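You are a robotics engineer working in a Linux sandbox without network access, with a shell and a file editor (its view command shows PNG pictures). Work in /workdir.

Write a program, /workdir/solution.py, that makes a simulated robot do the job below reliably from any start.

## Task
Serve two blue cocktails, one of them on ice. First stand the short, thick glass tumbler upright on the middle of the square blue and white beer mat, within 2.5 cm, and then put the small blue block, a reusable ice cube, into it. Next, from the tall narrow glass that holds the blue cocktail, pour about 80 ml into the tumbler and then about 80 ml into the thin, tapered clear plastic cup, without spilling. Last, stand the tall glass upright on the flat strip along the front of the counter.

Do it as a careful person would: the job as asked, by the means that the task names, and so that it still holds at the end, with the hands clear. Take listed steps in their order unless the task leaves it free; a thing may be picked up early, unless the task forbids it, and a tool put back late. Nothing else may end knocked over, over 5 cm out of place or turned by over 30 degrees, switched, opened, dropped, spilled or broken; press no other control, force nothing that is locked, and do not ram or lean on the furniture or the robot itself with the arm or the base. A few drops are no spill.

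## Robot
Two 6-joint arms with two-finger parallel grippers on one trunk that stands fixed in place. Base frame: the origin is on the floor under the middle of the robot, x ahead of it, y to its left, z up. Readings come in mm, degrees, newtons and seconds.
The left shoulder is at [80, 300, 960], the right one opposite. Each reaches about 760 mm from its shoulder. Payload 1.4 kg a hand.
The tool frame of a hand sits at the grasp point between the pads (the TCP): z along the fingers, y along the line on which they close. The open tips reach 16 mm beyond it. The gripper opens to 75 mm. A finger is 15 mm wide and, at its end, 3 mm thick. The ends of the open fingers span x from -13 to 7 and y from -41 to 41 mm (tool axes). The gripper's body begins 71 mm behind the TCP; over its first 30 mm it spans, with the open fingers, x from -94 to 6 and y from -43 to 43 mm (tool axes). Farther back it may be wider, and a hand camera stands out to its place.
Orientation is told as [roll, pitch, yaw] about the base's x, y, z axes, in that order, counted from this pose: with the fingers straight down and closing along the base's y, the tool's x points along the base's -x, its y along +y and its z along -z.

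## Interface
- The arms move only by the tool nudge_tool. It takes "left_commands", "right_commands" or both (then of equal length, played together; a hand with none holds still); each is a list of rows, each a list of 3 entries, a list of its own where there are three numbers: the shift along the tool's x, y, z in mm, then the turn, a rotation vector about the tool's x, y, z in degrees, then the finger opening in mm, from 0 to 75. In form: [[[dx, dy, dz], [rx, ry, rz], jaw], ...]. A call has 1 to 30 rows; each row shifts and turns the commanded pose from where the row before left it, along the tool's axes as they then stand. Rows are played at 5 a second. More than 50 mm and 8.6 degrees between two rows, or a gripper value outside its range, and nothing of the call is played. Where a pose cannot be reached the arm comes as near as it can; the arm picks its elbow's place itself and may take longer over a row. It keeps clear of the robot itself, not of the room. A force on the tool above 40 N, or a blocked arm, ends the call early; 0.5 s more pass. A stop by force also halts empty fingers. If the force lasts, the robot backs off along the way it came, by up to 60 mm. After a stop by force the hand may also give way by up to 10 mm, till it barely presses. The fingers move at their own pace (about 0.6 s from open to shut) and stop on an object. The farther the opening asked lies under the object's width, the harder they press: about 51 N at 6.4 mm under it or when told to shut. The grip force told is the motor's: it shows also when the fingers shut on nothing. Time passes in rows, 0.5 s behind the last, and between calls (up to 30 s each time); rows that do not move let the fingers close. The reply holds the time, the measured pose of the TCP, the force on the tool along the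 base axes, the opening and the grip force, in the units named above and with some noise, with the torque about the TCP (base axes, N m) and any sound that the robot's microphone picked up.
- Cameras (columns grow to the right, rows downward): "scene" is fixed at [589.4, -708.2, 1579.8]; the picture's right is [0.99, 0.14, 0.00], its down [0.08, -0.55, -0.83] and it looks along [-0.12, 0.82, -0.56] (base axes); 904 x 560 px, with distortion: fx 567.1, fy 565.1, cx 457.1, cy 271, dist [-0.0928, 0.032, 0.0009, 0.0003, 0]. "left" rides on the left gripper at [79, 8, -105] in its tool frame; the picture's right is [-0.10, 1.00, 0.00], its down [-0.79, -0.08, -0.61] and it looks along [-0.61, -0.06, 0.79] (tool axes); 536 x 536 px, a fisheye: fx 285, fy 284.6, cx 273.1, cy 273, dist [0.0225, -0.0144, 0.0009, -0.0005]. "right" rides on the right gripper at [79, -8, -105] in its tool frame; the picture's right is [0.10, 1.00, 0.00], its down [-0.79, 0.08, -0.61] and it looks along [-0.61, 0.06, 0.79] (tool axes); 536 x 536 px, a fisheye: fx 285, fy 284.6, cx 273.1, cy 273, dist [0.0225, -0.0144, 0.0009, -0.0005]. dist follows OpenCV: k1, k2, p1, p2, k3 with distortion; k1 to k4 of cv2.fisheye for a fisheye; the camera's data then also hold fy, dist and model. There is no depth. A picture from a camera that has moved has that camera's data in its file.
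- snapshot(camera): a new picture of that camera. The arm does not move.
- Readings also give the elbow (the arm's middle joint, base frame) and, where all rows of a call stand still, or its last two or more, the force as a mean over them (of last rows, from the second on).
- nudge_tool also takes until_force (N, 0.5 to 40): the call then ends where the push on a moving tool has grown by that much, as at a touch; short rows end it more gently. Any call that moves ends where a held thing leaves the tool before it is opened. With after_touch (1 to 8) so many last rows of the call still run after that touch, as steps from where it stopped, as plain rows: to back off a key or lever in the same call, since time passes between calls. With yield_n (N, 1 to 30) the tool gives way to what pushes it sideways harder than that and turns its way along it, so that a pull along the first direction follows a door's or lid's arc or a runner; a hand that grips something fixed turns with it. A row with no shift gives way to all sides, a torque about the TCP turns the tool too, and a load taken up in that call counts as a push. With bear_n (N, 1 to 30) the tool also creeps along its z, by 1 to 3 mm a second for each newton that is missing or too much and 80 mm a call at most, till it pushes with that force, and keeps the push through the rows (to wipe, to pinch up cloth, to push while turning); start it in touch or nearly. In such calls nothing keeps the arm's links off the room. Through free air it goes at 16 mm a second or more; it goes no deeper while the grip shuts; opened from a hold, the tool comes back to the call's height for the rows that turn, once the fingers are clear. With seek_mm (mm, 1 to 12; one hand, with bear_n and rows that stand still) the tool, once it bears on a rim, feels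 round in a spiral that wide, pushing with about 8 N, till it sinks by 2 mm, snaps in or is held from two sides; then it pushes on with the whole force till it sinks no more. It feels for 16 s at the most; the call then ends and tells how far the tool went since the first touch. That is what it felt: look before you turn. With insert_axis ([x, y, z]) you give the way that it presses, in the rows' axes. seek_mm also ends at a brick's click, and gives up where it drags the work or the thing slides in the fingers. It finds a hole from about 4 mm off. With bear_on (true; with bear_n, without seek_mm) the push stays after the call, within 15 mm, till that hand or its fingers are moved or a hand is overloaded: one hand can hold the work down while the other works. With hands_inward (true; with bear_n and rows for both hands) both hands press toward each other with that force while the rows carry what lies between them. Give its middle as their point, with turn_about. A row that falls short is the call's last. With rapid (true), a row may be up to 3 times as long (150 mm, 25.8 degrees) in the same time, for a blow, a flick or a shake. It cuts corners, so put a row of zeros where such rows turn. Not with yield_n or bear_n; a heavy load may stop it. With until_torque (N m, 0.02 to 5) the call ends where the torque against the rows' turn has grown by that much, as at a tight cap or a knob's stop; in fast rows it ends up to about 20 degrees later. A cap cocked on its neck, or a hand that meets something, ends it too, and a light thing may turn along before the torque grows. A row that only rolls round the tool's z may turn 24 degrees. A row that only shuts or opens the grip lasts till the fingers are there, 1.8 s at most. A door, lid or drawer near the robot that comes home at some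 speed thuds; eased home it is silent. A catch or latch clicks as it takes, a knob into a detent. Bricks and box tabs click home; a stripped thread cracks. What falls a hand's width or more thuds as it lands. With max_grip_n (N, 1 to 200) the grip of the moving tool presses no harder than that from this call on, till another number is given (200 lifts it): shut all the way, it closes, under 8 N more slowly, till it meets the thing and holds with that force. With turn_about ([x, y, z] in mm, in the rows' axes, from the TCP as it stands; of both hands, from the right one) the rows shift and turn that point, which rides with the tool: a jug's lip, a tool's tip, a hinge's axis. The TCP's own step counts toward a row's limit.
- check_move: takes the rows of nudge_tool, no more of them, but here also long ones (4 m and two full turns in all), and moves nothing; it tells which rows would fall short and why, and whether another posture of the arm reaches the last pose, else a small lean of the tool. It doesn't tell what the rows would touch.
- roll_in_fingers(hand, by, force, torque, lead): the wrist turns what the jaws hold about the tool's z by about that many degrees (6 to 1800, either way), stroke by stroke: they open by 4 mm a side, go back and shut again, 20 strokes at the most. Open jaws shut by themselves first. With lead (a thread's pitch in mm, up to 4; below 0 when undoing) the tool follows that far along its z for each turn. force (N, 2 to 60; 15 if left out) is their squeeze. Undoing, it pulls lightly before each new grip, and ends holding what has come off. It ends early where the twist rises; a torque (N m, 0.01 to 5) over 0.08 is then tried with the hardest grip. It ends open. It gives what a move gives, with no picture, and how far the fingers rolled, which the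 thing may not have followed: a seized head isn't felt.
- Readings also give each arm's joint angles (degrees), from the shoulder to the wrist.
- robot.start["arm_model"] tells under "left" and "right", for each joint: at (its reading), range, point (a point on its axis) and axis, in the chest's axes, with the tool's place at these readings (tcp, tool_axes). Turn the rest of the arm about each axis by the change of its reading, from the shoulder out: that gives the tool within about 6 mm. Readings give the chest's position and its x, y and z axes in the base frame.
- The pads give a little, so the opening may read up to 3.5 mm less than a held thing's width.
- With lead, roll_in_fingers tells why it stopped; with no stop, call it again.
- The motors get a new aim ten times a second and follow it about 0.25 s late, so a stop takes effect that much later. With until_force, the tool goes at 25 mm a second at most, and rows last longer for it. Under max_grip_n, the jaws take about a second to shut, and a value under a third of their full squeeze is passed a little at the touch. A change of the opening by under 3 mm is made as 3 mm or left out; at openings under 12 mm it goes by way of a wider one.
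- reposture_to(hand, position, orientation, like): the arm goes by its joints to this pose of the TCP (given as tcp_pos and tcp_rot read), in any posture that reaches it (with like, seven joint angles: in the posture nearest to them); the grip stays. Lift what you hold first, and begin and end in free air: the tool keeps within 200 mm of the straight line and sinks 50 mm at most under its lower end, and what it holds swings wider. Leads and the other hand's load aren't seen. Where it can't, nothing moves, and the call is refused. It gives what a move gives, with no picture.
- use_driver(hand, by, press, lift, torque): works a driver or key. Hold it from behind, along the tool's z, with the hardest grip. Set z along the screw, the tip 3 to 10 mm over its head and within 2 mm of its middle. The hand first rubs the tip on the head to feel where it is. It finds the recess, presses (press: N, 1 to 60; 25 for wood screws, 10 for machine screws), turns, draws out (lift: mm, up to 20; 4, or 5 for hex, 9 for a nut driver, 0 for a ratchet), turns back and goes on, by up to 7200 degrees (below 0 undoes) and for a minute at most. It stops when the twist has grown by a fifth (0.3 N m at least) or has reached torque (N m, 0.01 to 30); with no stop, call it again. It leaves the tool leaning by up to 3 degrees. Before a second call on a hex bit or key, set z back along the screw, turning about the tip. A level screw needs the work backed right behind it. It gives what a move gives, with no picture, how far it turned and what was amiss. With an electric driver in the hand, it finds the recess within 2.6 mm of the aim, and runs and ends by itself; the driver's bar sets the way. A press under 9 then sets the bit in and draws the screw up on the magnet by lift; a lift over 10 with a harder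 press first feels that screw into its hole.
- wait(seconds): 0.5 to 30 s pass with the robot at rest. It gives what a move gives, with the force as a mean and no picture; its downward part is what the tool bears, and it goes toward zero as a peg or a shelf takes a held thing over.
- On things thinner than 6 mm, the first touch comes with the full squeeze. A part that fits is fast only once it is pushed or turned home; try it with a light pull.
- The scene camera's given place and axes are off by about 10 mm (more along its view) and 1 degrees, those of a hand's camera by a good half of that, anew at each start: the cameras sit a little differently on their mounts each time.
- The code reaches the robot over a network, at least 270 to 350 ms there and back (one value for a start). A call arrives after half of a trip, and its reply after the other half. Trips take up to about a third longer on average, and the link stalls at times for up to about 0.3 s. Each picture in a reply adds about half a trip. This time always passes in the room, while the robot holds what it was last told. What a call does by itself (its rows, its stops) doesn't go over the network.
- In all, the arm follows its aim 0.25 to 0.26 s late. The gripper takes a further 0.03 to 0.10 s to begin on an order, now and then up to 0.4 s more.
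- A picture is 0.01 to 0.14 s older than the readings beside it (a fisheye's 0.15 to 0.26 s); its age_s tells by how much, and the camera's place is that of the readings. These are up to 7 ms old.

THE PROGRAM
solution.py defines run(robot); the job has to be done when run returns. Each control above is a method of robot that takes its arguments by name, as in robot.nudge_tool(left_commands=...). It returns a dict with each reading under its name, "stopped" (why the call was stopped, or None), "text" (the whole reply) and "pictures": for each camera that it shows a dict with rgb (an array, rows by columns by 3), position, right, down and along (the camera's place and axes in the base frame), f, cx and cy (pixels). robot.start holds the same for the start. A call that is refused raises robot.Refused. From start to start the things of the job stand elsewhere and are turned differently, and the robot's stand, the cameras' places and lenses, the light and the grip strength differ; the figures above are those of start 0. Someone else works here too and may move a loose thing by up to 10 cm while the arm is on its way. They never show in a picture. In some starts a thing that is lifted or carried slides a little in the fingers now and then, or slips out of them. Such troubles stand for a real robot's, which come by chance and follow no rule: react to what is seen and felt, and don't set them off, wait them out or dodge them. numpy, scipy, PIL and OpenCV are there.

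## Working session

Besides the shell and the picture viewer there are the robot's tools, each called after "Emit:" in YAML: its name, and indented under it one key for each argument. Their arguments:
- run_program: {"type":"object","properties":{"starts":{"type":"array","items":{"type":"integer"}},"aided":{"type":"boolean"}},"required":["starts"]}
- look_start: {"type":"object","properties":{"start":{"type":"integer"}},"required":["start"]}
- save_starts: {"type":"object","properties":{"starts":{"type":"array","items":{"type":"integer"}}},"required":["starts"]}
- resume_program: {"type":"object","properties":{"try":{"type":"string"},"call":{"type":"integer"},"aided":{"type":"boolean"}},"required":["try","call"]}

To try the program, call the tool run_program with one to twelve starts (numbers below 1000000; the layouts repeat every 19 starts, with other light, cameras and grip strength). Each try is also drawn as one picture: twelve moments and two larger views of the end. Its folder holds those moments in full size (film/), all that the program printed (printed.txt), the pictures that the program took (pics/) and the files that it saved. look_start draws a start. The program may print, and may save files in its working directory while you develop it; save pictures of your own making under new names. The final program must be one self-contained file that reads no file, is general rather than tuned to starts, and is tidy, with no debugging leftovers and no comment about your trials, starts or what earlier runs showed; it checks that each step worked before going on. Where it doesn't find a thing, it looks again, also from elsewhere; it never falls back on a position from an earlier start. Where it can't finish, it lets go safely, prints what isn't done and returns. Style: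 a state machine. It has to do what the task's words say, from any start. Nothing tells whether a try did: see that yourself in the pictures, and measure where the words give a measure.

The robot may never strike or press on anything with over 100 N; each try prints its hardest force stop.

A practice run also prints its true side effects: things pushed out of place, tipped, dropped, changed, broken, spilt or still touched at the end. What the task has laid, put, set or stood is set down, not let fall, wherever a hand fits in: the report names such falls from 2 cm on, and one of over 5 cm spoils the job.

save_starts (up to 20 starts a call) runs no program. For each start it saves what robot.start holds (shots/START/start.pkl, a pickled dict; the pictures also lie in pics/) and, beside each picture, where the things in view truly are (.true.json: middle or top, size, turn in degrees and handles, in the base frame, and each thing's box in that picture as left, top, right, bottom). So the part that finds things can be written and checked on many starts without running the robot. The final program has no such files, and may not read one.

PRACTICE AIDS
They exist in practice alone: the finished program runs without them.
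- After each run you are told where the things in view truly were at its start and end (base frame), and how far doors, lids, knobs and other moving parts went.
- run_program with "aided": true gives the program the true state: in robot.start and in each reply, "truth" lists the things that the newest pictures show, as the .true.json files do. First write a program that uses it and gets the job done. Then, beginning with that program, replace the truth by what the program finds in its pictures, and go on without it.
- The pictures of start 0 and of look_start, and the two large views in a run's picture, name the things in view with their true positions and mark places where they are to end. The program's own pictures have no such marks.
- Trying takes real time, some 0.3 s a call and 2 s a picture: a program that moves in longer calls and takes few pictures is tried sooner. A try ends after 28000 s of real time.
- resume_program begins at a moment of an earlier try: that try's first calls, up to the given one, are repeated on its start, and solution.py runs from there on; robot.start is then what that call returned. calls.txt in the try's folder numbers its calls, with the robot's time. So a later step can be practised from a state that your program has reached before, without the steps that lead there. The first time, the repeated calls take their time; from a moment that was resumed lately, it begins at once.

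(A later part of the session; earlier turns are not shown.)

```bash
cd /workdir && rm -rf /tmp/src_011 && cp -r src /tmp/src_011 && python3 - <<'E'
import re
def sub(f,a,b):
    s=open('src/'+f).read(); assert s.count(a)==1,(f,a,s.count(a)); open('src/'+f,'w').write(s.replace(a,b))
sub('a_head.py','WORK_AREA = np.array([[320.0, -650.0], [830.0, 650.0]])\n','WORK_AREA = np.array([[320.0, -650.0], [830.0, 650.0]])\nRANDOM = np.random.default_rng(0)\n')
# hand
sub('f_hand.py','''    foot: np.ndarray   # the middle of its foot, in tool axes
    axes: np.ndarray   # its own axes, in tool axes
    pitch: float       # the tool's pitch at which it is about upright
    width: float       # the opening as read on it
''','''    foot: np.ndarray         # the middle of its foot, in tool axes
    axes: np.ndarray         # its own axes, in tool axes
    pitch: float             # the tool's pitch at which it is about upright
    width: float = 0.0       # the opening as read when it was taken
    seat: np.ndarray = None  # its foot when it was taken
''')
sub('f_hand.py','''    def error(self):
''','''    def holds_badly(self):
        return np.linalg.norm(self.load.foot - self.load.seat) > 18 or self.width() < 0.7 * self.load.width

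    def error(self):
''')
s=open('src/f_hand.py').read(); a=s.index('    def locate_load'); b=s.index('    def calibrate'); open('src/f_hand.py','w').write(s[:a]+s[b:])
# planner
sub('h_plan.py','''    azimuth: float     # the fingers' bearing while it is upright
''','''    azimuth: float     # the fingers' bearing while it is upright
    back: float        # how far it is drawn in while it is upright, to spare the arm's reach
''')
sub('h_plan.py','''        return rim + forward[:, None] * ahead + height[:, None] * UP - axes @ lip, axes
''','''        drawn_in = np.interp(tilts, [0, 30], [self.back, 0])[:, None] * heading(self.azimuth)
        return rim + forward[:, None] * ahead + height[:, None] * UP - drawn_in - axes @ lip, axes
''')
sub('h_plan.py','self.world, self.random = world, np.random.default_rng(0)','self.world = world')
sub('h_plan.py','''                load = Load(name, (place[:3] - positions[i]) @ axes[i], axes[i].T @ turn([0, 0, place[3]]),
                            pitches[i], 0.0)
''','''                load = Load(name, (place[:3] - positions[i]) @ axes[i], axes[i].T @ turn([0, 0, place[3]]), pitches[i])
''')
sub('h_plan.py','''        radial = bearing(rim - hand.arm.base)
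''','''        radial, back = bearing(rim - hand.arm.base), np.clip(flat_distance(rim, hand.arm.base) - 510, 0, 130)
''')
sub('h_plan.py','radial + swing + aside, radial + swing)','radial + swing + aside, radial + swing, back)')
sub('h_plan.py','SHAPES[name], self.random.uniform','SHAPES[name], RANDOM.uniform')
sub('h_plan.py','hand.aim, self.random.uniform','hand.aim, RANDOM.uniform')
sub('h_plan.py','''    def sights(self''','''    def above(self, hand, pose, by):
        """A pose some way above another, drawn in or out as far as the arm's reach demands."""
        shifts = np.array([0, -30, 30, -60, 60, -90, -120])
        positions = pose[0] + by * UP + shifts[:, None] * heading(bearing(pose[0] - hand.arm.base))
        comforts = self.comfort(hand, positions, np.tile(pose[1], (len(shifts), 1, 1)), hand.opening, hand.load)
        return positions[np.argmax(np.minimum(comforts, 2))], pose[1]

    def sights(self''')
# level
sub('i_level.py','def locate(self, load, play, random):','def locate(self, load, play):')
sub('i_level.py','random.multivariate_normal','RANDOM.multivariate_normal')
open('src/i_level.py','a').write('''

# ---------------------------------------------------------------- how a load sits in the fingers
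# Each of these takes a view that is posed in tool axes, and returns the load as it shows there and how well it does.

def seat_of_glass(view, load):
    close_up, found = CloseUp(view), []
    for slide in (0, 22, 44):
        guess = load._replace(foot=load.foot - slide * load.axes[:, 2])
        found.append(close_up.locate(guess, np.array([9, 4, 1.5, 1.5, 6])))
        if found[-1][1] > 0.7:
            break
    return max(found, key=lambda located: located[1])


def seat_of_tumbler(view, load):
    view = copy.copy(view)
    view.position, view.axes = (view.position - load.foot) @ load.axes, load.axes.T @ view.axes
    places = TUMBLER_FLOOR.candidates(view, around(np.zeros(2), 16), np.arange(-24, 7, 3.0), 3) + [np.zeros(4)]
    best = max((fit(view, TUMBLER_FLOOR, place) for place in places), key=lambda sighting: sighting.score)
    return load._replace(foot=load.foot + load.axes @ best.place[:3]), best.score


def seat_of_cube(view, load):
    def pose_for(x):
        swing = turn([0, x[2], 0])
        return swing @ load.foot + [x[0], x[3], x[1]], swing @ load.axes

    x, _, score = fit_outline(view, CUBE, pose_for, np.zeros(4), np.array([8, 8, 8, 1.0]), (24, 16, 10, 4, 2, 1.5))
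    foot, axes = pose_for(x)
    return load._replace(foot=foot, axes=axes), score


SEATS = {"glass": seat_of_glass, "tumbler": seat_of_tumbler, "cube": seat_of_cube}
''')
sub('c_shapes.py','''    def __init__(self, radius, height, ring, line_width, contrast, foot=0.0, weight=0.0):
        self.radius, self.height, self.ring, self.foot, self.weight = radius, height, ring, foot, weight
        self.line_width, self.contrast = line_width, contrast
''','''    def __init__(self, radius, height, ring, line_width, contrast, **traits):
        self.radius, self.height, self.ring = radius, height, ring
        self.line_width, self.contrast = line_width, contrast
        vars(self).update(traits)
''')
sub('c_shapes.py','''contrast=0.05)
        self.collar.channel = "bright"
''','''contrast=0.05, channel="bright")
''')
sub('c_shapes.py','''GLASS = Vessel(''','''TUMBLER_FLOOR = Vessel(radius=33.0, height=9.0, ring=32.3, line_width=2.0, contrast=0.15, lowest_view=5.0)
GLASS = Vessel(''')
# crew
sub('j_crew.py','self.spot(view, name, around(guess, 130), self.CLEAR)','self.spot(view, name, WORK_AREA, self.CLEAR)')
sub('j_crew.py','''    def choose_grasp(''','''    def find_seat(self, view):
        """Notes how the load sits in the fingers, from a view of the hand's camera. Returns whether it showed."""
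        hand = self.hand
        load, score = SEATS[hand.load.name](hand.masked(hand.in_tool_axes(view), hand.width(), None), hand.load)
        if score > 0.53:
            hand.load, hand.centre = load, load.centre()
        return score > 0.53

    def choose_grasp(''')
sub('j_crew.py','axes.T, GLASS_PITCH, 0.0)','axes.T, GLASS_PITCH)')
sub('j_crew.py','np.array([4, 6, 6, 2, 2.0]), self.planner.random)','np.array([4, 6, 6, 2, 2.0]))')
sub('j_crew.py','grasp.load._replace(foot=foot, width=width)','grasp.load._replace(foot=foot, width=width, seat=foot)')
s=open('src/j_crew.py').read(); a=s.index('        self.check_hold()\n        hand.settle(4.0, 2.0, tries=2)')
open('src/j_crew.py','w').write(s[:a]+'''        self.check_hold()
        self.find_seat(hand.look())
        if hand.holds_badly():
            self.let_go((self.origin - axes @ hand.load.foot, axes))
            raise Setback(f"the {name} slid in the fingers")
        hand.settle(4.0, 2.0, tries=2)

    def stand_at(self, spots, least=0.0):
        """Stands the load on the handiest of some spots, if that is comfortable enough."""
        hand = self.hand
        pose, comfort = self.planner.placing(hand, hand.load, spots) if len(spots) else (None, -np.inf)
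        if comfort < least:
            raise Setback(f"there is no place for the {hand.load.name}")
        spot = pose[0] + pose[1] @ hand.load.foot
        self.go(raised(pose, LIFT))
        self.find_seat(hand.look())
        axes = hand.load.upright(bearing(pose[1][:, 1]) - 90)
        pose = spot - axes @ hand.load.foot, axes
        for height, tries in ((LIFT, 2), (6, 1)):
            hand.move([raised(pose, height)], speed=40.0)
            hand.settle(3.0, 1.5, tries)
        self.let_go(pose)

    def let_go(self, pose):
        """Lowers the load onto the counter, on which it stands at this pose of the tool, opens and draws back."""
        hand, name = self.hand, self.hand.load.name
        hand.move([raised(pose, -6)], speed=15.0, weight=0.0, trim=np.zeros(6))
        self.check_hold()
        position, axes = hand.pose()
        hand.grip(OPENINGS[name])
        self.world.put(name, np.r_[position + axes @ hand.load.foot, bearing(axes @ hand.load.axes[:, 0])], 6.0)
        self.unload()
        hand.move([(position, axes), (position + retreat(name, axes), axes)], speed=60.0)

    def unload(self):
        self.hand.load = None
        self.world.loosen(self.hand, 0.2)
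''')
# job
sub('k_job.py','''        view = crew.close_in("tumbler", lambda: raised(self.cube_placing(hand, hand.load)[0], 65))
        hand.locate_load(view)
''','''        crew.find_seat(crew.close_in("tumbler", lambda: raised(self.cube_placing(hand, hand.load)[0], 65)))
''')
sub('k_job.py','''    def off_mat(self):
        places = self.world.places
        return flat_distance(places["tumbler"], places["mat"]) if {"tumbler", "mat"} <= places.keys() else np.inf
''','''    def off_mat(self):
        """Whether the tumbler has to be stood on the mat; with the ice in it, only if it is near the limit."""
        places = self.world.places
        return (not {"tumbler", "mat"} <= places.keys()
                or flat_distance(places["tumbler"], places["mat"]) > (22 if self.iced else 17))
''')
sub('k_job.py','(self.off_mat() > 20)\n','self.off_mat()\n')
sub('k_job.py','if self.off_mat() > 14:','if self.off_mat():')
sub('k_job.py','if self.off_mat() > 20 else None','if self.off_mat() else None')
s=open('src/k_job.py').read(); a=s.index('    def gauge_glass'); b=s.index('    def likely_volume')
open('src/k_job.py','w').write(s[:a]+'''    def gauge_glass(self):
        """Before and after each pour: how the glass sits in the fingers and how much has left it."""
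        volume, hand, target = self.read_level(), self.crew.hand, self.pour.target
        poured = self.tipped is not None
        if volume is None and not poured:
            return self.stand_glass
        if volume is None:
            volume = self.likely_volume()[1]
        if poured or self.served[target]:
            self.served[target] += self.volume - volume
        if poured:
            self.lag = np.clip(hand.load.tilt(self.tipped) - brimming_tilt(volume), -3, 7)
        self.volume, self.tipped, self.crew.weights["glass"] = volume, None, glass_weight(volume)
        if poured or target not in self.thirsty() or not self.pour.holds(self.world):
            return self.choose()
        return self.stand_glass if hand.holds_badly() else self.tip_glass

    def read_level(self):
        """The ml in the glass, or None. A reading counts if it is as expected or agrees with one from elsewhere."""
        crew, hand, readings = self.crew, self.crew.hand, []
        for higher in (0, 35, 70, 105):
            crew.go(self.planner.above(hand, self.beside_vessel(), higher))
            view = crew.observe()[0]
            if not crew.find_seat(view):
                continue
            bounds, expected = self.likely_volume()
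            volume, score = CloseUp(hand.in_tool_axes(view)).volume(hand.load, UP @ hand.pose()[1], bounds, expected)
            if score < 0.42:
                continue
            alike = [reading for reading in readings if abs(reading - volume) < 6]
            if alike or expected is not None and abs(volume - expected) < 8:
                return np.mean([volume, *alike])
            readings.append(volume)
        return None

'''+s[b:])
sub('k_job.py','self.SERVING + 1 - served - (28 if served < 25 else 0)','self.SERVING - served - (28 if served < 25 else 0)')
# dev
def subd(f,a,b):
    s=open('dev/'+f).read(); assert s.count(a)==1,(f,a,s.count(a)); open('dev/'+f,'w').write(s.replace(a,b))
subd('devlog.py',"'search inspect set_down'","'search inspect stand_at let_go'")
subd('devlog.py',"    (Hand, 'locate_load', lambda h, r, *a: say('  load in hand', h.load.foot, h.load.lean())),\n]","""]
def _seat(f):
    def g(view, load):
        l, s = f(view, load); say('  seat', load.name, '%.2f' % s, 'shift', l.foot - load.foot, 'slid %.1f' % np.linalg.norm(l.foot - l.seat), 'lean', l.lean()); return l, s
    return g
for _k in list(SEATS): SEATS[_k] = _seat(SEATS[_k])""")
subd('fake.py',"m.Hand.locate_load=lambda *a:None;","m.Crew.find_seat=lambda *a:True;")
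E
cd dev && python3 fake.py 0 | cut -c1-170
```

```text
0 t 237 pics 32 cpu 2.1 ['tumbler:l52', 'cube:l52', 'fall 28', 'glass:r75'] setbacks 0 {'tumbler': 80, 'cup': 80} 
1 t 226 pics 33 cpu 2.0 ['tumbler:r60', 'cube:r40', 'fall 23', 'glass:r75'] setbacks 0 {'tumbler': 80, 'cup': 80} 
2 t 252 pics 34 cpu 2.6 ['tumbler:r52', 'glass:r75', 'cube:r35', 'fall 21', 'glass:r75'] setbacks 0 {'tumbler': 80, 'cup': 80} 
3 t 214 pics 33 cpu 1.8 ['tumbler:r45', 'cube:r44', 'fall 24', 'glass:r75'] setbacks 0 {'tumbler': 80, 'cup': 80} 
4 t 225 pics 33 cpu 1.8 ['tumbler:r60', 'cube:r30', 'fall 19', 'glass:r75'] setbacks 0 {'tumbler': 80, 'cup': 80} 
5 t 216 pics 32 cpu 1.8 ['tumbler:r52', 'cube:r24', 'fall 17', 'glass:r75'] setbacks 0 {'tumbler': 80, 'cup': 80} 
6 t 233 pics 32 cpu 1.9 ['tumbler:l60', 'cube:r56', 'fall 30', 'glass:r75'] setbacks 0 {'tumbler': 80, 'cup': 80} 
7 t 232 pics 33 cpu 2.0 ['tumbler:l45', 'cube:l44', 'fall 24', 'glass:r75'] setbacks 0 {'tumbler': 80, 'cup': 80} 
8 t 233 pics 32 cpu 1.8 ['tumbler:l52', 'cube:l52', 'fall 28', 'glass:r75'] setbacks 0 {'tumbler': 80, 'cup': 80} 
9 t 234 pics 32 cpu 2.1 ['tumbler:r52', 'cube:l56', 'fall 30', 'glass:r75'] setbacks 0 {'tumbler': 80, 'cup': 80} 
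10 t 228 pics 32 cpu 1.9 ['tumbler:l45', 'cube:l35', 'fall 21', 'glass:r75'] setbacks 0 {'tumbler': 80, 'cup': 80} 
11 t 219 pics 32 cpu 2.0 ['tumbler:r52', 'cube:r48', 'fall 26', 'glass:r75'] setbacks 0 {'tumbler': 80, 'cup': 80} 
12 t 232 pics 32 cpu 2.2 ['tumbler:l52', 'cube:r30', 'fall 19', 'glass:r75'] setbacks 0 {'tumbler': 80, 'cup': 80} 
13 t 227 pics 32 cpu 1.8 ['tumbler:l52', 'cube:l35', 'fall 21', 'glass:r75'] setbacks 0 {'tumbler': 80, 'cup': 80} 
14 t 229 pics 33 cpu 1.9 ['tumbler:l45', 'cube:l48', 'fall 26', 'glass:r75'] setbacks 0 {'tumbler': 80, 'cup': 80} 
15 t 262 pics 34 cpu 2.2 ['tumbler:l52', 'glass:l75', 'cube:l52', 'fall 28', 'glass:r75'] setbacks 0 {'tumbler': 80, 'cup': 80} 
16 t 237 pics 32 cpu 2.0 ['tumbler:l52', 'cube:r44', 'fall 24', 'glass:r75'] setbacks 0 {'tumbler': 80, 'cup': 80} 
17 t 221 pics 32 cpu 1.9 ['tumbler:r45', 'cube:r17', 'fall 15', 'glass:r75'] setbacks 0 {'tumbler': 80, 'cup': 80} 
18 t 214 pics 32 cpu 1.8 ['tumbler:r52', 'cube:r52', 'fall 28', 'glass:r75'] setbacks 0 {'tumbler': 80, 'cup': 80} 
```

```bash
cd /workdir && dev/mk.sh e6
```

```text
(no output)
```

Emit:
run_program:
  starts: [8,15,12,6,18,1003,1017,1029]
  aided: true

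```text
start 8: the program ran to its end; ended at 336 s after 147 calls; force stops 0; side effects: none; picture: runs/012_start8/film.png
truly, at the start (base frame, mm): tumbler middle [507.0, 293.0, 946.0], turned -108.0 degrees; beer mat middle [625.0, 74.0, 901.0], turned -111.0 degrees; small block middle [405.0, 222.0, 922.0], turned -81.0 degrees; tall glass middle [517.0, -165.0, 975.0], turned 86.0 degrees; plastic cup middle [700.0, -305.0, 933.0], turned -90.0 degrees; counter front strip top [510.0, 100.0, 900.0], turned -90.0 degrees; fifth lane key middle [403.0, -305.0, 775.0], slid to -0.0 (shut 0.0, open 5.0); second lane key middle [403.0, 421.0, 775.0], slid to -0.0 (shut 0.0, open 5.0); third lane key middle [403.0, 186.0, 775.0], slid to -0.0 (shut 0.0, open 5.0); fourth lane key middle [403.0, -57.0, 775.0], slid to -0.0 (shut 0.0, open 5.0); sixth lane key middle [403.0, -548.0, 775.0], slid to -0.0 (shut 0.0, open 5.0); first lane key middle [403.0, 662.0, 775.0], slid to -0.0 (shut 0.0, open 5.0); fifth cup carrier middle [701.0, -305.0, 886.0], slid to 334.8 (shut 0.0, open 335.0)
truly, at the end (base frame, mm): tumbler middle [614.0, 77.0, 948.0], turned -145.0 degrees; beer mat middle [625.0, 74.0, 901.0], turned -111.0 degrees; tall glass middle [542.0, -229.0, 975.0], turned 101.0 degrees; plastic cup middle [701.0, -307.0, 933.0], turned -90.0 degrees; counter front strip top [510.0, 100.0, 900.0], turned -90.0 degrees; fifth lane key middle [403.0, -305.0, 775.0], slid to -0.0 (shut 0.0, open 5.0); sixth lane key middle [403.0, -548.0, 775.0], slid to -0.0 (shut 0.0, open 5.0); third lane key middle [403.0, 186.0, 775.0], slid to -0.0 (shut 0.0, open 5.0); fifth cup carrier middle [701.0, -305.0, 886.0], slid to 334.8 (shut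 0.0, open 335.0); fourth lane key middle [403.0, -57.0, 775.0], slid to -0.0 (shut 0.0, open 5.0)
truly, parts that move: fifth lane key slides from 0 (shut) to 5 (open) mm: -0 at the start, -0 to -0 on the way, -0 at the end; second lane key slides from 0 (shut) to 5 (open) mm: -0 at the start, -0 to -0 on the way, -0 at the end; third lane key slides from 0 (shut) to 5 (open) mm: -0 at the start, -0 to -0 on the way, -0 at the end; fourth lane key slides from 0 (shut) to 5 (open) mm: -0 at the start, -0 to -0 on the way, -0 at the end; sixth lane key slides from 0 (shut) to 5 (open) mm: -0 at the start, -0 to -0 on the way, -0 at the end; first lane key slides from 0 (shut) to 5 (open) mm: -0 at the start, -0 to -0 on the way, -0 at the end; fifth cup carrier slides from 0 (shut) to 335 (open) mm: 334.8 at the start, 334.8 to 334.8 on the way, 334.8 at the end; third cup carrier slides from 0 (shut) to 318 (open) mm: 0 at the start, 0 to 0 on the way, 0 at the end

start 15: the program ran to its end; ended at 442 s after 192 calls; force stops 0; side effects: none; picture: runs/012_start15/film.png
truly, at the start (base frame, mm): tumbler middle [602.0, 187.0, 946.0], turned 28.0 degrees; beer mat middle [597.0, 12.0, 901.0], turned -176.0 degrees; small block middle [476.0, 92.0, 922.0], turned -26.0 degrees; tall glass middle [459.0, -1.0, 975.0], turned 139.0 degrees; plastic cup middle [700.0, -305.0, 933.0], turned -90.0 degrees; counter front strip top [510.0, 100.0, 900.0], turned -90.0 degrees; fifth lane key middle [403.0, -305.0, 775.0], slid to -0.0 (shut 0.0, open 5.0); third lane key middle [403.0, 186.0, 775.0], slid to -0.0 (shut 0.0, open 5.0); second lane key middle [403.0, 421.0, 775.0], slid to -0.0 (shut 0.0, open 5.0); fourth lane key middle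 [403.0, -57.0, 775.0], slid to -0.0 (shut 0.0, open 5.0); sixth lane key middle [403.0, -548.0, 775.0], slid to -0.0 (shut 0.0, open 5.0); first lane key middle [403.0, 662.0, 775.0], slid to -0.0 (shut 0.0, open 5.0); fifth cup carrier middle [701.0, -305.0, 886.0], slid to 334.8 (shut 0.0, open 335.0)
truly, at the end (base frame, mm): tumbler middle [601.0, 10.0, 948.0], turned -31.0 degrees; beer mat middle [597.0, 12.0, 901.0], turned -176.0 degrees; small block middle [601.0, 10.0, 936.0], turned -29.0 degrees; tall glass middle [536.0, -240.0, 975.0], turned 139.0 degrees; plastic cup middle [701.0, -308.0, 933.0], turned -98.0 degrees; counter front strip top [510.0, 100.0, 900.0], turned -90.0 degrees; fifth lane key middle [403.0, -305.0, 775.0], slid to -0.0 (shut 0.0, open 5.0); second lane key middle [403.0, 421.0, 775.0], slid to -0.0 (shut 0.0, open 5.0); sixth lane key middle [403.0, -548.0, 775.0], slid to -0.0 (shut 0.0, open 5.0); third lane key middle [403.0, 186.0, 775.0], slid to -0.0 (shut 0.0, open 5.0); fifth cup carrier middle [701.0, -305.0, 886.0], slid to 334.8 (shut 0.0, open 335.0); fourth lane key middle [403.0, -57.0, 775.0], slid to -0.0 (shut 0.0, open 5.0)
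truly, parts that move: fifth lane key slides from 0 (shut) to 5 (open) mm: -0 at the start, -0 to -0 on the way, -0 at the end; third lane key slides from 0 (shut) to 5 (open) mm: -0 at the start, -0 to -0 on the way, -0 at the end; second lane key slides from 0 (shut) to 5 (open) mm: -0 at the start, -0 to -0 on the way, -0 at the end; fourth lane key slides from 0 (shut) to 5 (open) mm: -0 at the start, -0 to -0 on the way, -0 at the end; sixth lane key slides from 0 (shut) to 5 (open) mm: -0 at the start, -0 to -0 on the way, -0 at the end; first lane key slides from 0 (shut) to 5 (open) mm: -0 at the start, -0 to -0 on the way, -0 at the end; fifth cup carrier slides from 0 (shut) to 335 (open) mm: 334.8 at the start, 334.8 to 334.8 on the way, 334.8 at the end; third cup carrier slides from 0 (shut) to 318 (open) mm: 0 at the start, 0 to 0 on the way, 0 at the end

start 12: the program ran to its end; ended at 417 s after 179 calls; force stops 0; side effects: none; picture: runs/012_start12/film.png
truly, at the start (base frame, mm): tumbler middle [458.0, 192.0, 946.0], turned -11.0 degrees; beer mat middle [497.0, -107.0, 901.0], turned -93.0 degrees; small block middle [454.0, 39.0, 922.0], turned 146.0 degrees; tall glass middle [491.0, -251.0, 975.0], turned 2.0 degrees; plastic cup middle [700.0, -255.0, 933.0], turned -90.0 degrees; counter front strip top [510.0, 150.0, 900.0], turned -90.0 degrees; fifth lane key middle [403.0, -255.0, 775.0], slid to -0.0 (shut 0.0, open 5.0); third lane key middle [403.0, 236.0, 775.0], slid to -0.0 (shut 0.0, open 5.0); second lane key middle [403.0, 471.0, 775.0], slid to -0.0 (shut 0.0, open 5.0); sixth lane key middle [403.0, -498.0, 775.0], slid to -0.0 (shut 0.0, open 5.0); fourth lane key middle [403.0, -7.0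, 775.0], slid to -0.0 (shut 0.0, open 5.0); fifth cup carrier middle [701.0, -255.0, 886.0], slid to 334.8 (shut 0.0, open 335.0); first lane key middle [403.0, 712.0, 775.0], slid to -0.0 (shut 0.0, open 5.0)
truly, at the end (base frame, mm): tumbler middle [497.0, -111.0, 948.0], turned -55.0 degrees; beer mat middle [497.0, -107.0, 901.0], turned -93.0 degrees; tall glass middle [498.0, -329.0, 975.0], turned -32.0 degrees; plastic cup middle [701.0, -253.0, 933.0], turned -91.0 degrees; counter front strip top [510.0, 150.0, 900.0], turned -90.0 degrees; fifth lane key middle [403.0, -255.0, 775.0], slid to -0.0 (shut 0.0, open 5.0); sixth lane key middle [403.0, -498.0, 775.0], slid to -0.0 (shut 0.0, open 5.0); fifth cup carrier middle [701.0, -255.0, 886.0], slid to 334.8 (shut 0.0, open 335.0)
truly, parts that move: fifth lane key slides from 0 (shut) to 5 (open) mm: -0 at the start, -0 to -0 on the way, -0 at the end; third lane key slides from 0 (shut) to 5 (open) mm: -0 at the start, -0 to -0 on the way, -0 at the end; second lane key slides from 0 (shut) to 5 (open) mm: -0 at the start, -0 to -0 on the way, -0 at the end; sixth lane key slides from 0 (shut) to 5 (open) mm: -0 at the start, -0 to -0 on the way, -0 at the end; fourth lane key slides from 0 (shut) to 5 (open) mm: -0 at the start, -0 to -0 on the way, -0 at the end; fifth cup carrier slides from 0 (shut) to 335 (open) mm: 334.8 at the start, 334.8 to 334.8 on the way, 334.8 at the end; first lane key slides from 0 (shut) to 5 (open) mm: -0 at the start, -0 to -0 on the way, -0 at the end; sixth cup carrier slides from 0 (shut) to 377 (open) mm: 0 at the start, 0 to 0 on the way, 0 at the end

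start 6: the program ran to its end; ended at 341 s after 153 calls; force stops 0; side effects: none; picture: runs/012_start6/film.png
truly, at the start (base frame, mm): tumbler middle [580.0, 238.0, 946.0], turned -51.0 degrees; beer mat middle [621.0, -45.0, 901.0], turned 125.0 degrees; small block middle [460.0, 74.0, 922.0], turned 81.0 degrees; tall glass middle [505.0, -168.0, 975.0], turned 85.0 degrees; plastic cup middle [700.0, -205.0, 933.0], turned -90.0 degrees; counter front strip top [510.0, 200.0, 900.0], turned -90.0 degrees; third lane key middle [403.0, 286.0, 775.0], slid to -0.0 (shut 0.0, open 5.0); fifth lane key middle [403.0, -205.0, 775.0], slid to -0.0 (shut 0.0, open 5.0); sixth lane key middle [403.0, -448.0, 775.0], slid to -0.0 (shut 0.0, open 5.0); second lane key middle [403.0, 521.0, 775.0], slid to -0.0 (shut 0.0, open 5.0); fourth lane key middle [403.0, 43.0, 775.0], slid to -0.0 (shut 0.0, open 5.0); fifth cup carrier middle [701.0, -205.0, 886.0], slid to 334.8 (shut 0.0, open 335.0)
truly, at the end (base frame, mm): tumbler middle [624.0, -51.0, 948.0], turned -93.0 degrees; beer mat middle [621.0, -45.0, 901.0], turned 125.0 degrees; tall glass middle [545.0, -296.0, 975.0], turned 75.0 degrees; plastic cup middle [701.0, -203.0, 933.0], turned -89.0 degrees; counter front strip top [510.0, 200.0, 900.0], turned -90.0 degrees; sixth lane key middle [403.0, -448.0, 775.0], slid to -0.0 (shut 0.0, open 5.0); fifth lane key middle [403.0, -205.0, 775.0], slid to -0.0 (shut 0.0, open 5.0)
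truly, parts that move: third lane key slides from 0 (shut) to 5 (open) mm: -0 at the start, -0 to -0 on the way, -0 at the end; fifth lane key slides from 0 (shut) to 5 (open) mm: -0 at the start, -0 to -0 on the way, -0 at the end; sixth lane key slides from 0 (shut) to 5 (open) mm: -0 at the start, -0 to -0 on the way, -0 at the end; second lane key slides from 0 (shut) to 5 (open) mm: -0 at the start, -0 to -0 on the way, -0 at the end; fourth lane key slides from 0 (shut) to 5 (open) mm: -0 at the start, -0 to -0 on the way, -0 at the end; fifth cup carrier slides from 0 (shut) to 335 (open) mm: 334.8 at the start, 334.8 to 334.8 on the way, 334.8 at the end; fourth cup carrier slides from 0 (shut) to 319 (open) mm: 0 at the start, 0 to 0 on the way, 0 at the end; sixth cup carrier slides from 0 (shut) to 377 (open) mm: 0 at the start, 0 to 0 on the way, 0 at the end
Setback: the right hand has no free way

start 18: the program ran to its end; ended at 342 s after 154 calls; force stops 0; side effects: none; picture: runs/012_start18/film.png
truly, at the start (base frame, mm): tumbler middle [485.0, 86.0, 946.0], turned 155.0 degrees; beer mat middle [596.0, -48.0, 901.0], turned 105.0 degrees; small block middle [426.0, -49.0, 922.0], turned 56.0 degrees; tall glass middle [570.0, -196.0, 975.0], turned 93.0 degrees; plastic cup middle [700.0, -305.0, 933.0], turned -90.0 degrees; counter front strip top [510.0, 100.0, 900.0], turned -90.0 degrees; fifth lane key middle [403.0, -305.0, 775.0], slid to -0.0 (shut 0.0, open 5.0); third lane key middle [403.0, 186.0, 775.0], slid to -0.0 (shut 0.0, open 5.0); second lane key middle [403.0, 421.0, 775.0], slid to -0.0 (shut 0.0, open 5.0); fourth lane key middle [403.0, -57.0, 775.0], slid to -0.0 (shut 0.0, open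 5.0); sixth lane key middle [403.0, -548.0, 775.0], slid to -0.0 (shut 0.0, open 5.0); first lane key middle [403.0, 662.0, 775.0], slid to -0.0 (shut 0.0, open 5.0); fifth cup carrier middle [701.0, -305.0, 886.0], slid to 334.8 (shut 0.0, open 335.0)
truly, at the end (base frame, mm): tumbler middle [602.0, -48.0, 948.0], turned 137.0 degrees; beer mat middle [596.0, -48.0, 901.0], turned 105.0 degrees; small block middle [601.0, -48.0, 936.0], turned 116.0 degrees; tall glass middle [542.0, -360.0, 975.0], turned 50.0 degrees; plastic cup middle [701.0, -304.0, 933.0], turned -90.0 degrees; counter front strip top [510.0, 100.0, 900.0], turned -90.0 degrees; fifth lane key middle [403.0, -305.0, 775.0], slid to -0.0 (shut 0.0, open 5.0); second lane key middle [403.0, 421.0, 775.0], slid to -0.0 (shut 0.0, open 5.0); sixth lane key middle [403.0, -548.0, 775.0], slid to -0.0 (shut 0.0, open 5.0); third lane key middle [403.0, 186.0, 775.0], slid to -0.0 (shut 0.0, open 5.0); fifth cup carrier middle [701.0, -305.0, 886.0], slid to 334.8 (shut 0.0, open 335.0); first lane key middle [403.0, 662.0, 775.0], slid to -0.0 (shut 0.0, open 5.0); fourth lane key middle [403.0, -57.0, 775.0], slid to -0.0 (shut 0.0, open 5.0)
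truly, parts that move: fifth lane key slides from 0 (shut) to 5 (open) mm: -0 at the start, -0 to -0 on the way, -0 at the end; third lane key slides from 0 (shut) to 5 (open) mm: -0 at the start, -0 to -0 on the way, -0 at the end; second lane key slides from 0 (shut) to 5 (open) mm: -0 at the start, -0 to -0 on the way, -0 at the end; fourth lane key slides from 0 (shut) to 5 (open) mm: -0 at the start, -0 to -0 on the way, -0 at the end; sixth lane key slides from 0 (shut) to 5 (open) mm: -0 at the start, -0 to -0 on the way, -0 at the end; first lane key slides from 0 (shut) to 5 (open) mm: -0 at the start, -0 to -0 on the way, -0 at the end; fifth cup carrier slides from 0 (shut) to 335 (open) mm: 334.8 at the start, 334.8 to 334.8 on the way, 334.8 at the end; fourth cup carrier slides from 0 (shut) to 319 (open) mm: 0 at the start, 0 to 0 on the way, 0 at the end

start 1003: the program ran to its end; ended at 417 s after 188 calls; force stops 0; side effects: none; picture: runs/012_start1003/film.png
truly, at the start (base frame, mm): tumbler middle [602.0, 187.0, 946.0], turned 28.0 degrees; beer mat middle [597.0, 12.0, 901.0], turned -176.0 degrees; small block middle [476.0, 92.0, 922.0], turned -26.0 degrees; tall glass middle [459.0, -1.0, 975.0], turned 139.0 degrees; plastic cup middle [700.0, -305.0, 933.0], turned -90.0 degrees; counter front strip top [510.0, 100.0, 900.0], turned -90.0 degrees; fifth lane key middle [403.0, -305.0, 775.0], slid to -0.0 (shut 0.0, open 5.0); third lane key middle [403.0, 186.0, 775.0], slid to -0.0 (shut 0.0, open 5.0); second lane key middle [403.0, 421.0, 775.0], slid to -0.0 (shut 0.0, open 5.0); fourth lane key middle [403.0, -57.0, 775.0], slid to -0.0 (shut 0.0, open 5.0); sixth lane key middle [403.0, -548.0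, 775.0], slid to -0.0 (shut 0.0, open 5.0); first lane key middle [403.0, 662.0, 775.0], slid to -0.0 (shut 0.0, open 5.0); fifth cup carrier middle [701.0, -305.0, 886.0], slid to 334.8 (shut 0.0, open 335.0)
truly, at the end (base frame, mm): tumbler middle [600.0, 11.0, 948.0], turned -6.0 degrees; beer mat middle [597.0, 12.0, 901.0], turned -176.0 degrees; small block middle [600.0, 11.0, 936.0], turned -27.0 degrees; tall glass middle [555.0, -210.0, 975.0], turned 143.0 degrees; plastic cup middle [701.0, -307.0, 933.0], turned -92.0 degrees; counter front strip top [510.0, 100.0, 900.0], turned -90.0 degrees; fifth lane key middle [403.0, -305.0, 775.0], slid to -0.0 (shut 0.0, open 5.0); second lane key middle [403.0, 421.0, 775.0], slid to -0.0 (shut 0.0, open 5.0); sixth lane key middle [403.0, -548.0, 775.0], slid to -0.0 (shut 0.0, open 5.0); third lane key middle [403.0, 186.0, 775.0], slid to -0.0 (shut 0.0, open 5.0); fifth cup carrier middle [701.0, -305.0, 886.0], slid to 334.8 (shut 0.0, open 335.0); fourth lane key middle [403.0, -57.0, 775.0], slid to -0.0 (shut 0.0, open 5.0)
truly, parts that move: fifth lane key slides from 0 (shut) to 5 (open) mm: -0 at the start, -0 to -0 on the way, -0 at the end; third lane key slides from 0 (shut) to 5 (open) mm: -0 at the start, -0 to -0 on the way, -0 at the end; second lane key slides from 0 (shut) to 5 (open) mm: -0 at the start, -0 to -0 on the way, -0 at the end; fourth lane key slides from 0 (shut) to 5 (open) mm: -0 at the start, -0 to -0 on the way, -0 at the end; sixth lane key slides from 0 (shut) to 5 (open) mm: -0 at the start, -0 to -0 on the way, -0 at the end; first lane key slides from 0 (shut) to 5 (open) mm: -0 at the start, -0 to -0 on the way, -0 at the end; fifth cup carrier slides from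 0 (shut) to 335 (open) mm: 334.8 at the start, 334.8 to 334.8 on the way, 334.8 at the end; third cup carrier slides from 0 (shut) to 318 (open) mm: 0 at the start, 0 to 0 on the way, 0 at the end

start 1017: the program ran to its end; ended at 362 s after 159 calls; force stops 0; side effects: none; picture: runs/012_start1017/film.png
truly, at the start (base frame, mm): tumbler middle [600.0, 243.0, 946.0], turned -43.0 degrees; beer mat middle [543.0, 113.0, 901.0], turned 174.0 degrees; small block middle [436.0, 240.0, 922.0], turned -60.0 degrees; tall glass middle [420.0, -33.0, 975.0], turned 103.0 degrees; plastic cup middle [700.0, -305.0, 933.0], turned -90.0 degrees; counter front strip top [510.0, 100.0, 900.0], turned -90.0 degrees; fifth lane key middle [403.0, -305.0, 775.0], slid to -0.0 (shut 0.0, open 5.0); third lane key middle [403.0, 186.0, 775.0], slid to -0.0 (shut 0.0, open 5.0); second lane key middle [403.0, 421.0, 775.0], slid to -0.0 (shut 0.0, open 5.0); fourth lane key middle [403.0, -57.0, 775.0], slid to -0.0 (shut 0.0, open 5.0); sixth lane key middle [403.0, -548.0, 775.0], slid to -0.0 (shut 0.0, open 5.0); first lane key middle [403.0, 662.0, 775.0], slid to -0.0 (shut 0.0, open 5.0); fifth cup carrier middle [701.0, -305.0, 886.0], slid to 334.8 (shut 0.0, open 335.0)
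truly, at the end (base frame, mm): tumbler middle [545.0, 112.0, 948.0], turned -79.0 degrees; beer mat middle [543.0, 113.0, 901.0], turned 174.0 degrees; small block middle [544.0, 111.0, 936.0], turned -112.0 degrees; tall glass middle [524.0, -362.0, 975.0], turned 73.0 degrees; plastic cup middle [701.0, -303.0, 933.0], turned -91.0 degrees; counter front strip top [510.0, 100.0, 900.0], turned -90.0 degrees; fifth lane key middle [403.0, -305.0, 775.0], slid to -0.0 (shut 0.0, open 5.0); sixth lane key middle [403.0, -548.0, 775.0], slid to -0.0 (shut 0.0, open 5.0); fifth cup carrier middle [701.0, -305.0, 886.0], slid to 334.8 (shut 0.0, open 335.0); fourth lane key middle [403.0, -57.0, 775.0], slid to -0.0 (shut 0.0, open 5.0)
truly, parts that move: fifth lane key slides from 0 (shut) to 5 (open) mm: -0 at the start, -0 to -0 on the way, -0 at the end; third lane key slides from 0 (shut) to 5 (open) mm: -0 at the start, -0 to -0 on the way, -0 at the end; second lane key slides from 0 (shut) to 5 (open) mm: -0 at the start, -0 to -0 on the way, -0 at the end; fourth lane key slides from 0 (shut) to 5 (open) mm: -0 at the start, -0 to -0 on the way, -0 at the end; sixth lane key slides from 0 (shut) to 5 (open) mm: -0 at the start, -0 to -0 on the way, -0 at the end; first lane key slides from 0 (shut) to 5 (open) mm: -0 at the start, -0 to -0 on the way, -0 at the end; fifth cup carrier slides from 0 (shut) to 335 (open) mm: 334.8 at the start, 334.8 to 334.8 on the way, 334.8 at the end; fourth cup carrier slides from 0 (shut) to 319 (open) mm: 0 at the start, 0 to 0 on the way, 0 at the end

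start 1029: the program ran to its end; ended at 334 s after 148 calls; force stops 0; side effects: none; picture: runs/012_start1029/film.png
truly, at the start (base frame, mm): tumbler middle [580.0, -33.0, 946.0], turned 65.0 degrees; beer mat middle [598.0, -153.0, 901.0], turned -112.0 degrees; small block middle [428.0, -219.0, 922.0], turned -167.0 degrees; tall glass middle [526.0, -380.0, 975.0], turned 35.0 degrees; plastic cup middle [700.0, -355.0, 933.0], turned -90.0 degrees; counter front strip top [510.0, 50.0, 900.0], turned -90.0 degrees; fifth lane key middle [403.0, -355.0, 775.0], slid to -0.0 (shut 0.0, open 5.0); second lane key middle [403.0, 371.0, 775.0], slid to -0.0 (shut 0.0, open 5.0); third lane key middle [403.0, 136.0, 775.0], slid to -0.0 (shut 0.0, open 5.0); fourth lane key middle [403.0, -107.0, 775.0], slid to -0.0 (shut 0.0, open 5.0); sixth lane key middle [403.0, -598.0, 775.0], slid to -0.0 (shut 0.0, open 5.0); first lane key middle [403.0, 612.0, 775.0], slid to -0.0 (shut 0.0, open 5.0); fifth cup carrier middle [701.0, -355.0, 886.0], slid to 334.8 (shut 0.0, open 335.0)
truly, at the end (base frame, mm): tumbler middle [598.0, -157.0, 948.0], turned 61.0 degrees; beer mat middle [598.0, -153.0, 901.0], turned -112.0 degrees; tall glass middle [537.0, -421.0, 975.0], turned 24.0 degrees; plastic cup middle [700.0, -353.0, 933.0], turned -92.0 degrees; counter front strip top [510.0, 50.0, 900.0], turned -90.0 degrees; fifth lane key middle [403.0, -355.0, 775.0], slid to -0.0 (shut 0.0, open 5.0); third lane key middle [403.0, 136.0, 775.0], slid to -0.0 (shut 0.0, open 5.0); sixth lane key middle [403.0, -598.0, 775.0], slid to -0.0 (shut 0.0, open 5.0); fourth lane key middle [403.0, -107.0, 775.0], slid to -0.0 (shut 0.0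, open 5.0); fifth cup carrier middle [701.0, -355.0, 886.0], slid to 334.8 (shut 0.0, open 335.0)
truly, parts that move: fifth lane key slides from 0 (shut) to 5 (open) mm: -0 at the start, -0 to -0 on the way, -0 at the end; second lane key slides from 0 (shut) to 5 (open) mm: -0 at the start, -0 to -0 on the way, -0 at the end; third lane key slides from 0 (shut) to 5 (open) mm: -0 at the start, -0 to -0 on the way, -0 at the end; fourth lane key slides from 0 (shut) to 5 (open) mm: -0 at the start, -0 to -0 on the way, -0 at the end; sixth lane key slides from 0 (shut) to 5 (open) mm: -0 at the start, -0 to -0 on the way, -0 at the end; first lane key slides from 0 (shut) to 5 (open) mm: -0 at the start, -0 to -0 on the way, -0 at the end; fifth cup carrier slides from 0 (shut) to 335 (open) mm: 334.8 at the start, 334.8 to 334.8 on the way, 334.8 at the end; fourth cup carrier slides from 0 (shut) to 319 (open) mm: 0 at the start, 0 to 0 on the way, 0 at the end
```

```bash
cd /workdir && dev/notes.sh 'SETBACK|END|TRUTH moved|seat (tumbler|cube)|-- pick' runs/012* | cut -c1-130
```

```text
### runs/012_start1003
#16 t35 -- pick tumbler
#31 t64 seat tumbler 0.70 shift [1.8 4.5 -1.1] slid 4.9 lean [0. -0. 0.]
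#37 t73 seat tumbler 0.69 shift [0.1 0. -0.3] slid 5.1 lean [0. -0. 0.]
#48 t91 -- pick glass
#69 t136 -- pick cube
#81 t155 seat cube 0.94 shift [-0.2 0.1 0.2] slid 0.3 lean [0. 0. -0.]
#84 t160 seat cube 0.84 shift [0.5 0. 0.1] slid 0.4 lean [0. -1.6 0. ]
#96 t180 -- pick glass
#188 t416 END {'tumbler': (79.90), 'cup': (78.86)} 47.98
### runs/012_start1017
#33 t68 -- pick tumbler
#46 t94 seat tumbler 0.67 shift [0.7 3.8 1.6] slid 4.2 lean [0. -0. 0.]
#50 t101 seat tumbler 0.70 shift [-0.3 -0.3 1. ] slid 4.4 lean [0. -0. 0.]
#58 t114 -- pick cube
#69 t133 seat cube 0.89 shift [0.6 0.3 -0.9] slid 1.1 lean [0. -0.9 0. ]
#72 t140 seat cube 0.87 shift [0. -0. -0.1] slid 1.1 lean [0. -0.4 0. ]
#84 t161 -- pick glass
#159 t362 END {'tumbler': (77.70), 'cup': (78.33)} 50.41
### runs/012_start1029
#24 t53 -- pick tumbler
#37 t78 seat tumbler 0.72 shift [3.3 -5.2 2.7] slid 6.7 lean [0. -0. 0.]
#43 t87 seat tumbler 0.66 shift [0.2 0.1 0.9] slid 7.1 lean [0. -0. 0.]
#53 t104 -- pick cube
#63 t121 seat cube 0.79 shift [-0.8 -0.1 -0.8] slid 1.2 lean [0. -0.2 0. ]
#66 t127 seat cube 0.77 shift [0.1 0. 0.2] slid 1.0 lean [0. -0.4 0. ]
#77 t146 -- pick glass
#148 t333 END {'tumbler': (80.00), 'cup': (77.36)} 42.52
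### runs/012_start12
#14 t26 -- pick tumbler
#26 t51 seat tumbler 0.71 shift [2. -4.3 -1.8] slid 5.1 lean [0. -0. 0.]
#31 t60 seat tumbler 0.70 shift [-0.1 0.2 0.4] slid 4.8 lean [0. -0. 0.]
#40 t76 -- pick cube
#51 t99 seat cube 0.93 shift [0.6 -0.1 -1.6] slid 1.7 lean [0. 0.3 -0. ]
#54 t104 seat cube 0.93 shift [-0. 0. 0.1] slid 1.7 lean [0. 0.4 -0. ]
#66 t125 -- pick glass
#132 t295 -- pick glass
#179 t416 END {'tumbler': (77.83), 'cup': (81.38)} 33.45
### runs/012_start15
#18 t38 -- pick tumbler
#32 t67 seat tumbler 0.69 shift [0.9 3.6 -1.6] slid 4.1 lean [0. -0. 0.]
#36 t74 seat tumbler 0.71 shift [-0. 0.6 -0.5] slid 4.8 lean [0. -0. 0.]
#45 t88 -- pick glass
#69 t142 -- pick cube
#81 t163 seat cube 0.87 shift [-0.2 -0. 0.4] slid 0.4 lean [0. 0.4 -0. ]
#84 t168 seat cube 0.74 shift [0.9 -0. 0.2] slid 0.9 lean [0. -2. 0.]
#98 t191 -- pick glass
#192 t441 END {'tumbler': (77.38), 'cup': (87.42)} 34.35
### runs/012_start18
#16 t29 -- pick tumbler
#29 t56 seat tumbler 0.68 shift [-0.6 -0.4 0.6] slid 1.0 lean [0. -0. 0.]
#34 t64 seat tumbler 0.65 shift [0.7 -0.6 -0.9] slid 1.1 lean [0. -0. 0.]
#43 t78 -- pick cube
#54 t98 seat cube 0.90 shift [-0.1 0. -0.6] slid 0.6 lean [0. 0.5 -0. ]
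#57 t104 seat cube 0.85 shift [-0.2 0. 0.2] slid 0.5 lean [0. 1.1 -0. ]
#71 t129 -- pick glass
#154 t342 END {'tumbler': (80.23), 'cup': (97.48)} 21.13
### runs/012_start6
#11 t23 TRUTH moved tumbler [580. 238. 946.] -> [580. 149. 946.]
#18 t35 -- pick tumbler
#32 t64 seat tumbler 0.66 shift [2.1 6.3 -2.2] slid 7.0 lean [0. -0. 0.]
#37 t75 seat tumbler 0.66 shift [0.2 0.5 -0.4] slid 7.7 lean [0. -0. 0.]
#47 t92 -- pick cube
#60 t117 seat cube 1.00 shift [-1.2 0. -0.1] slid 1.2 lean [0. -1.1 0. ]
#63 t124 seat cube 0.67 shift [1.6 -0. 4.3] slid 4.2 lean [0. 3. -0.]
#63 t124 SETBACK the right hand has no free way
#66 t128 seat cube 0.67 shift [0.2 -0. -0. ] slid 4.2 lean [0. 2.4 -0. ]
#82 t154 -- pick glass
#153 t341 END {'tumbler': (82.59), 'cup': (74.76)} 40.70
### runs/012_start8
#20 t38 -- pick tumbler
#33 t66 seat tumbler 0.63 shift [3.6 5.6 -0.2] slid 6.7 lean [0. -0. 0.]
#38 t76 seat tumbler 0.66 shift [-3.6 -1.8 11.6] slid 12.0 lean [0. -0. 0.]
#47 t92 -- pick cube
#60 t114 seat cube 1.00 shift [-0.6 0.1 -0.2] slid 0.6 lean [0. 0.1 -0. ]
#63 t120 seat cube 0.96 shift [0.1 0. -0. ] slid 0.5 lean [0. -0.1 0. ]
#75 t140 -- pick glass
#147 t336 END {'tumbler': (81.06), 'cup': (80.20)} 35.26
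```

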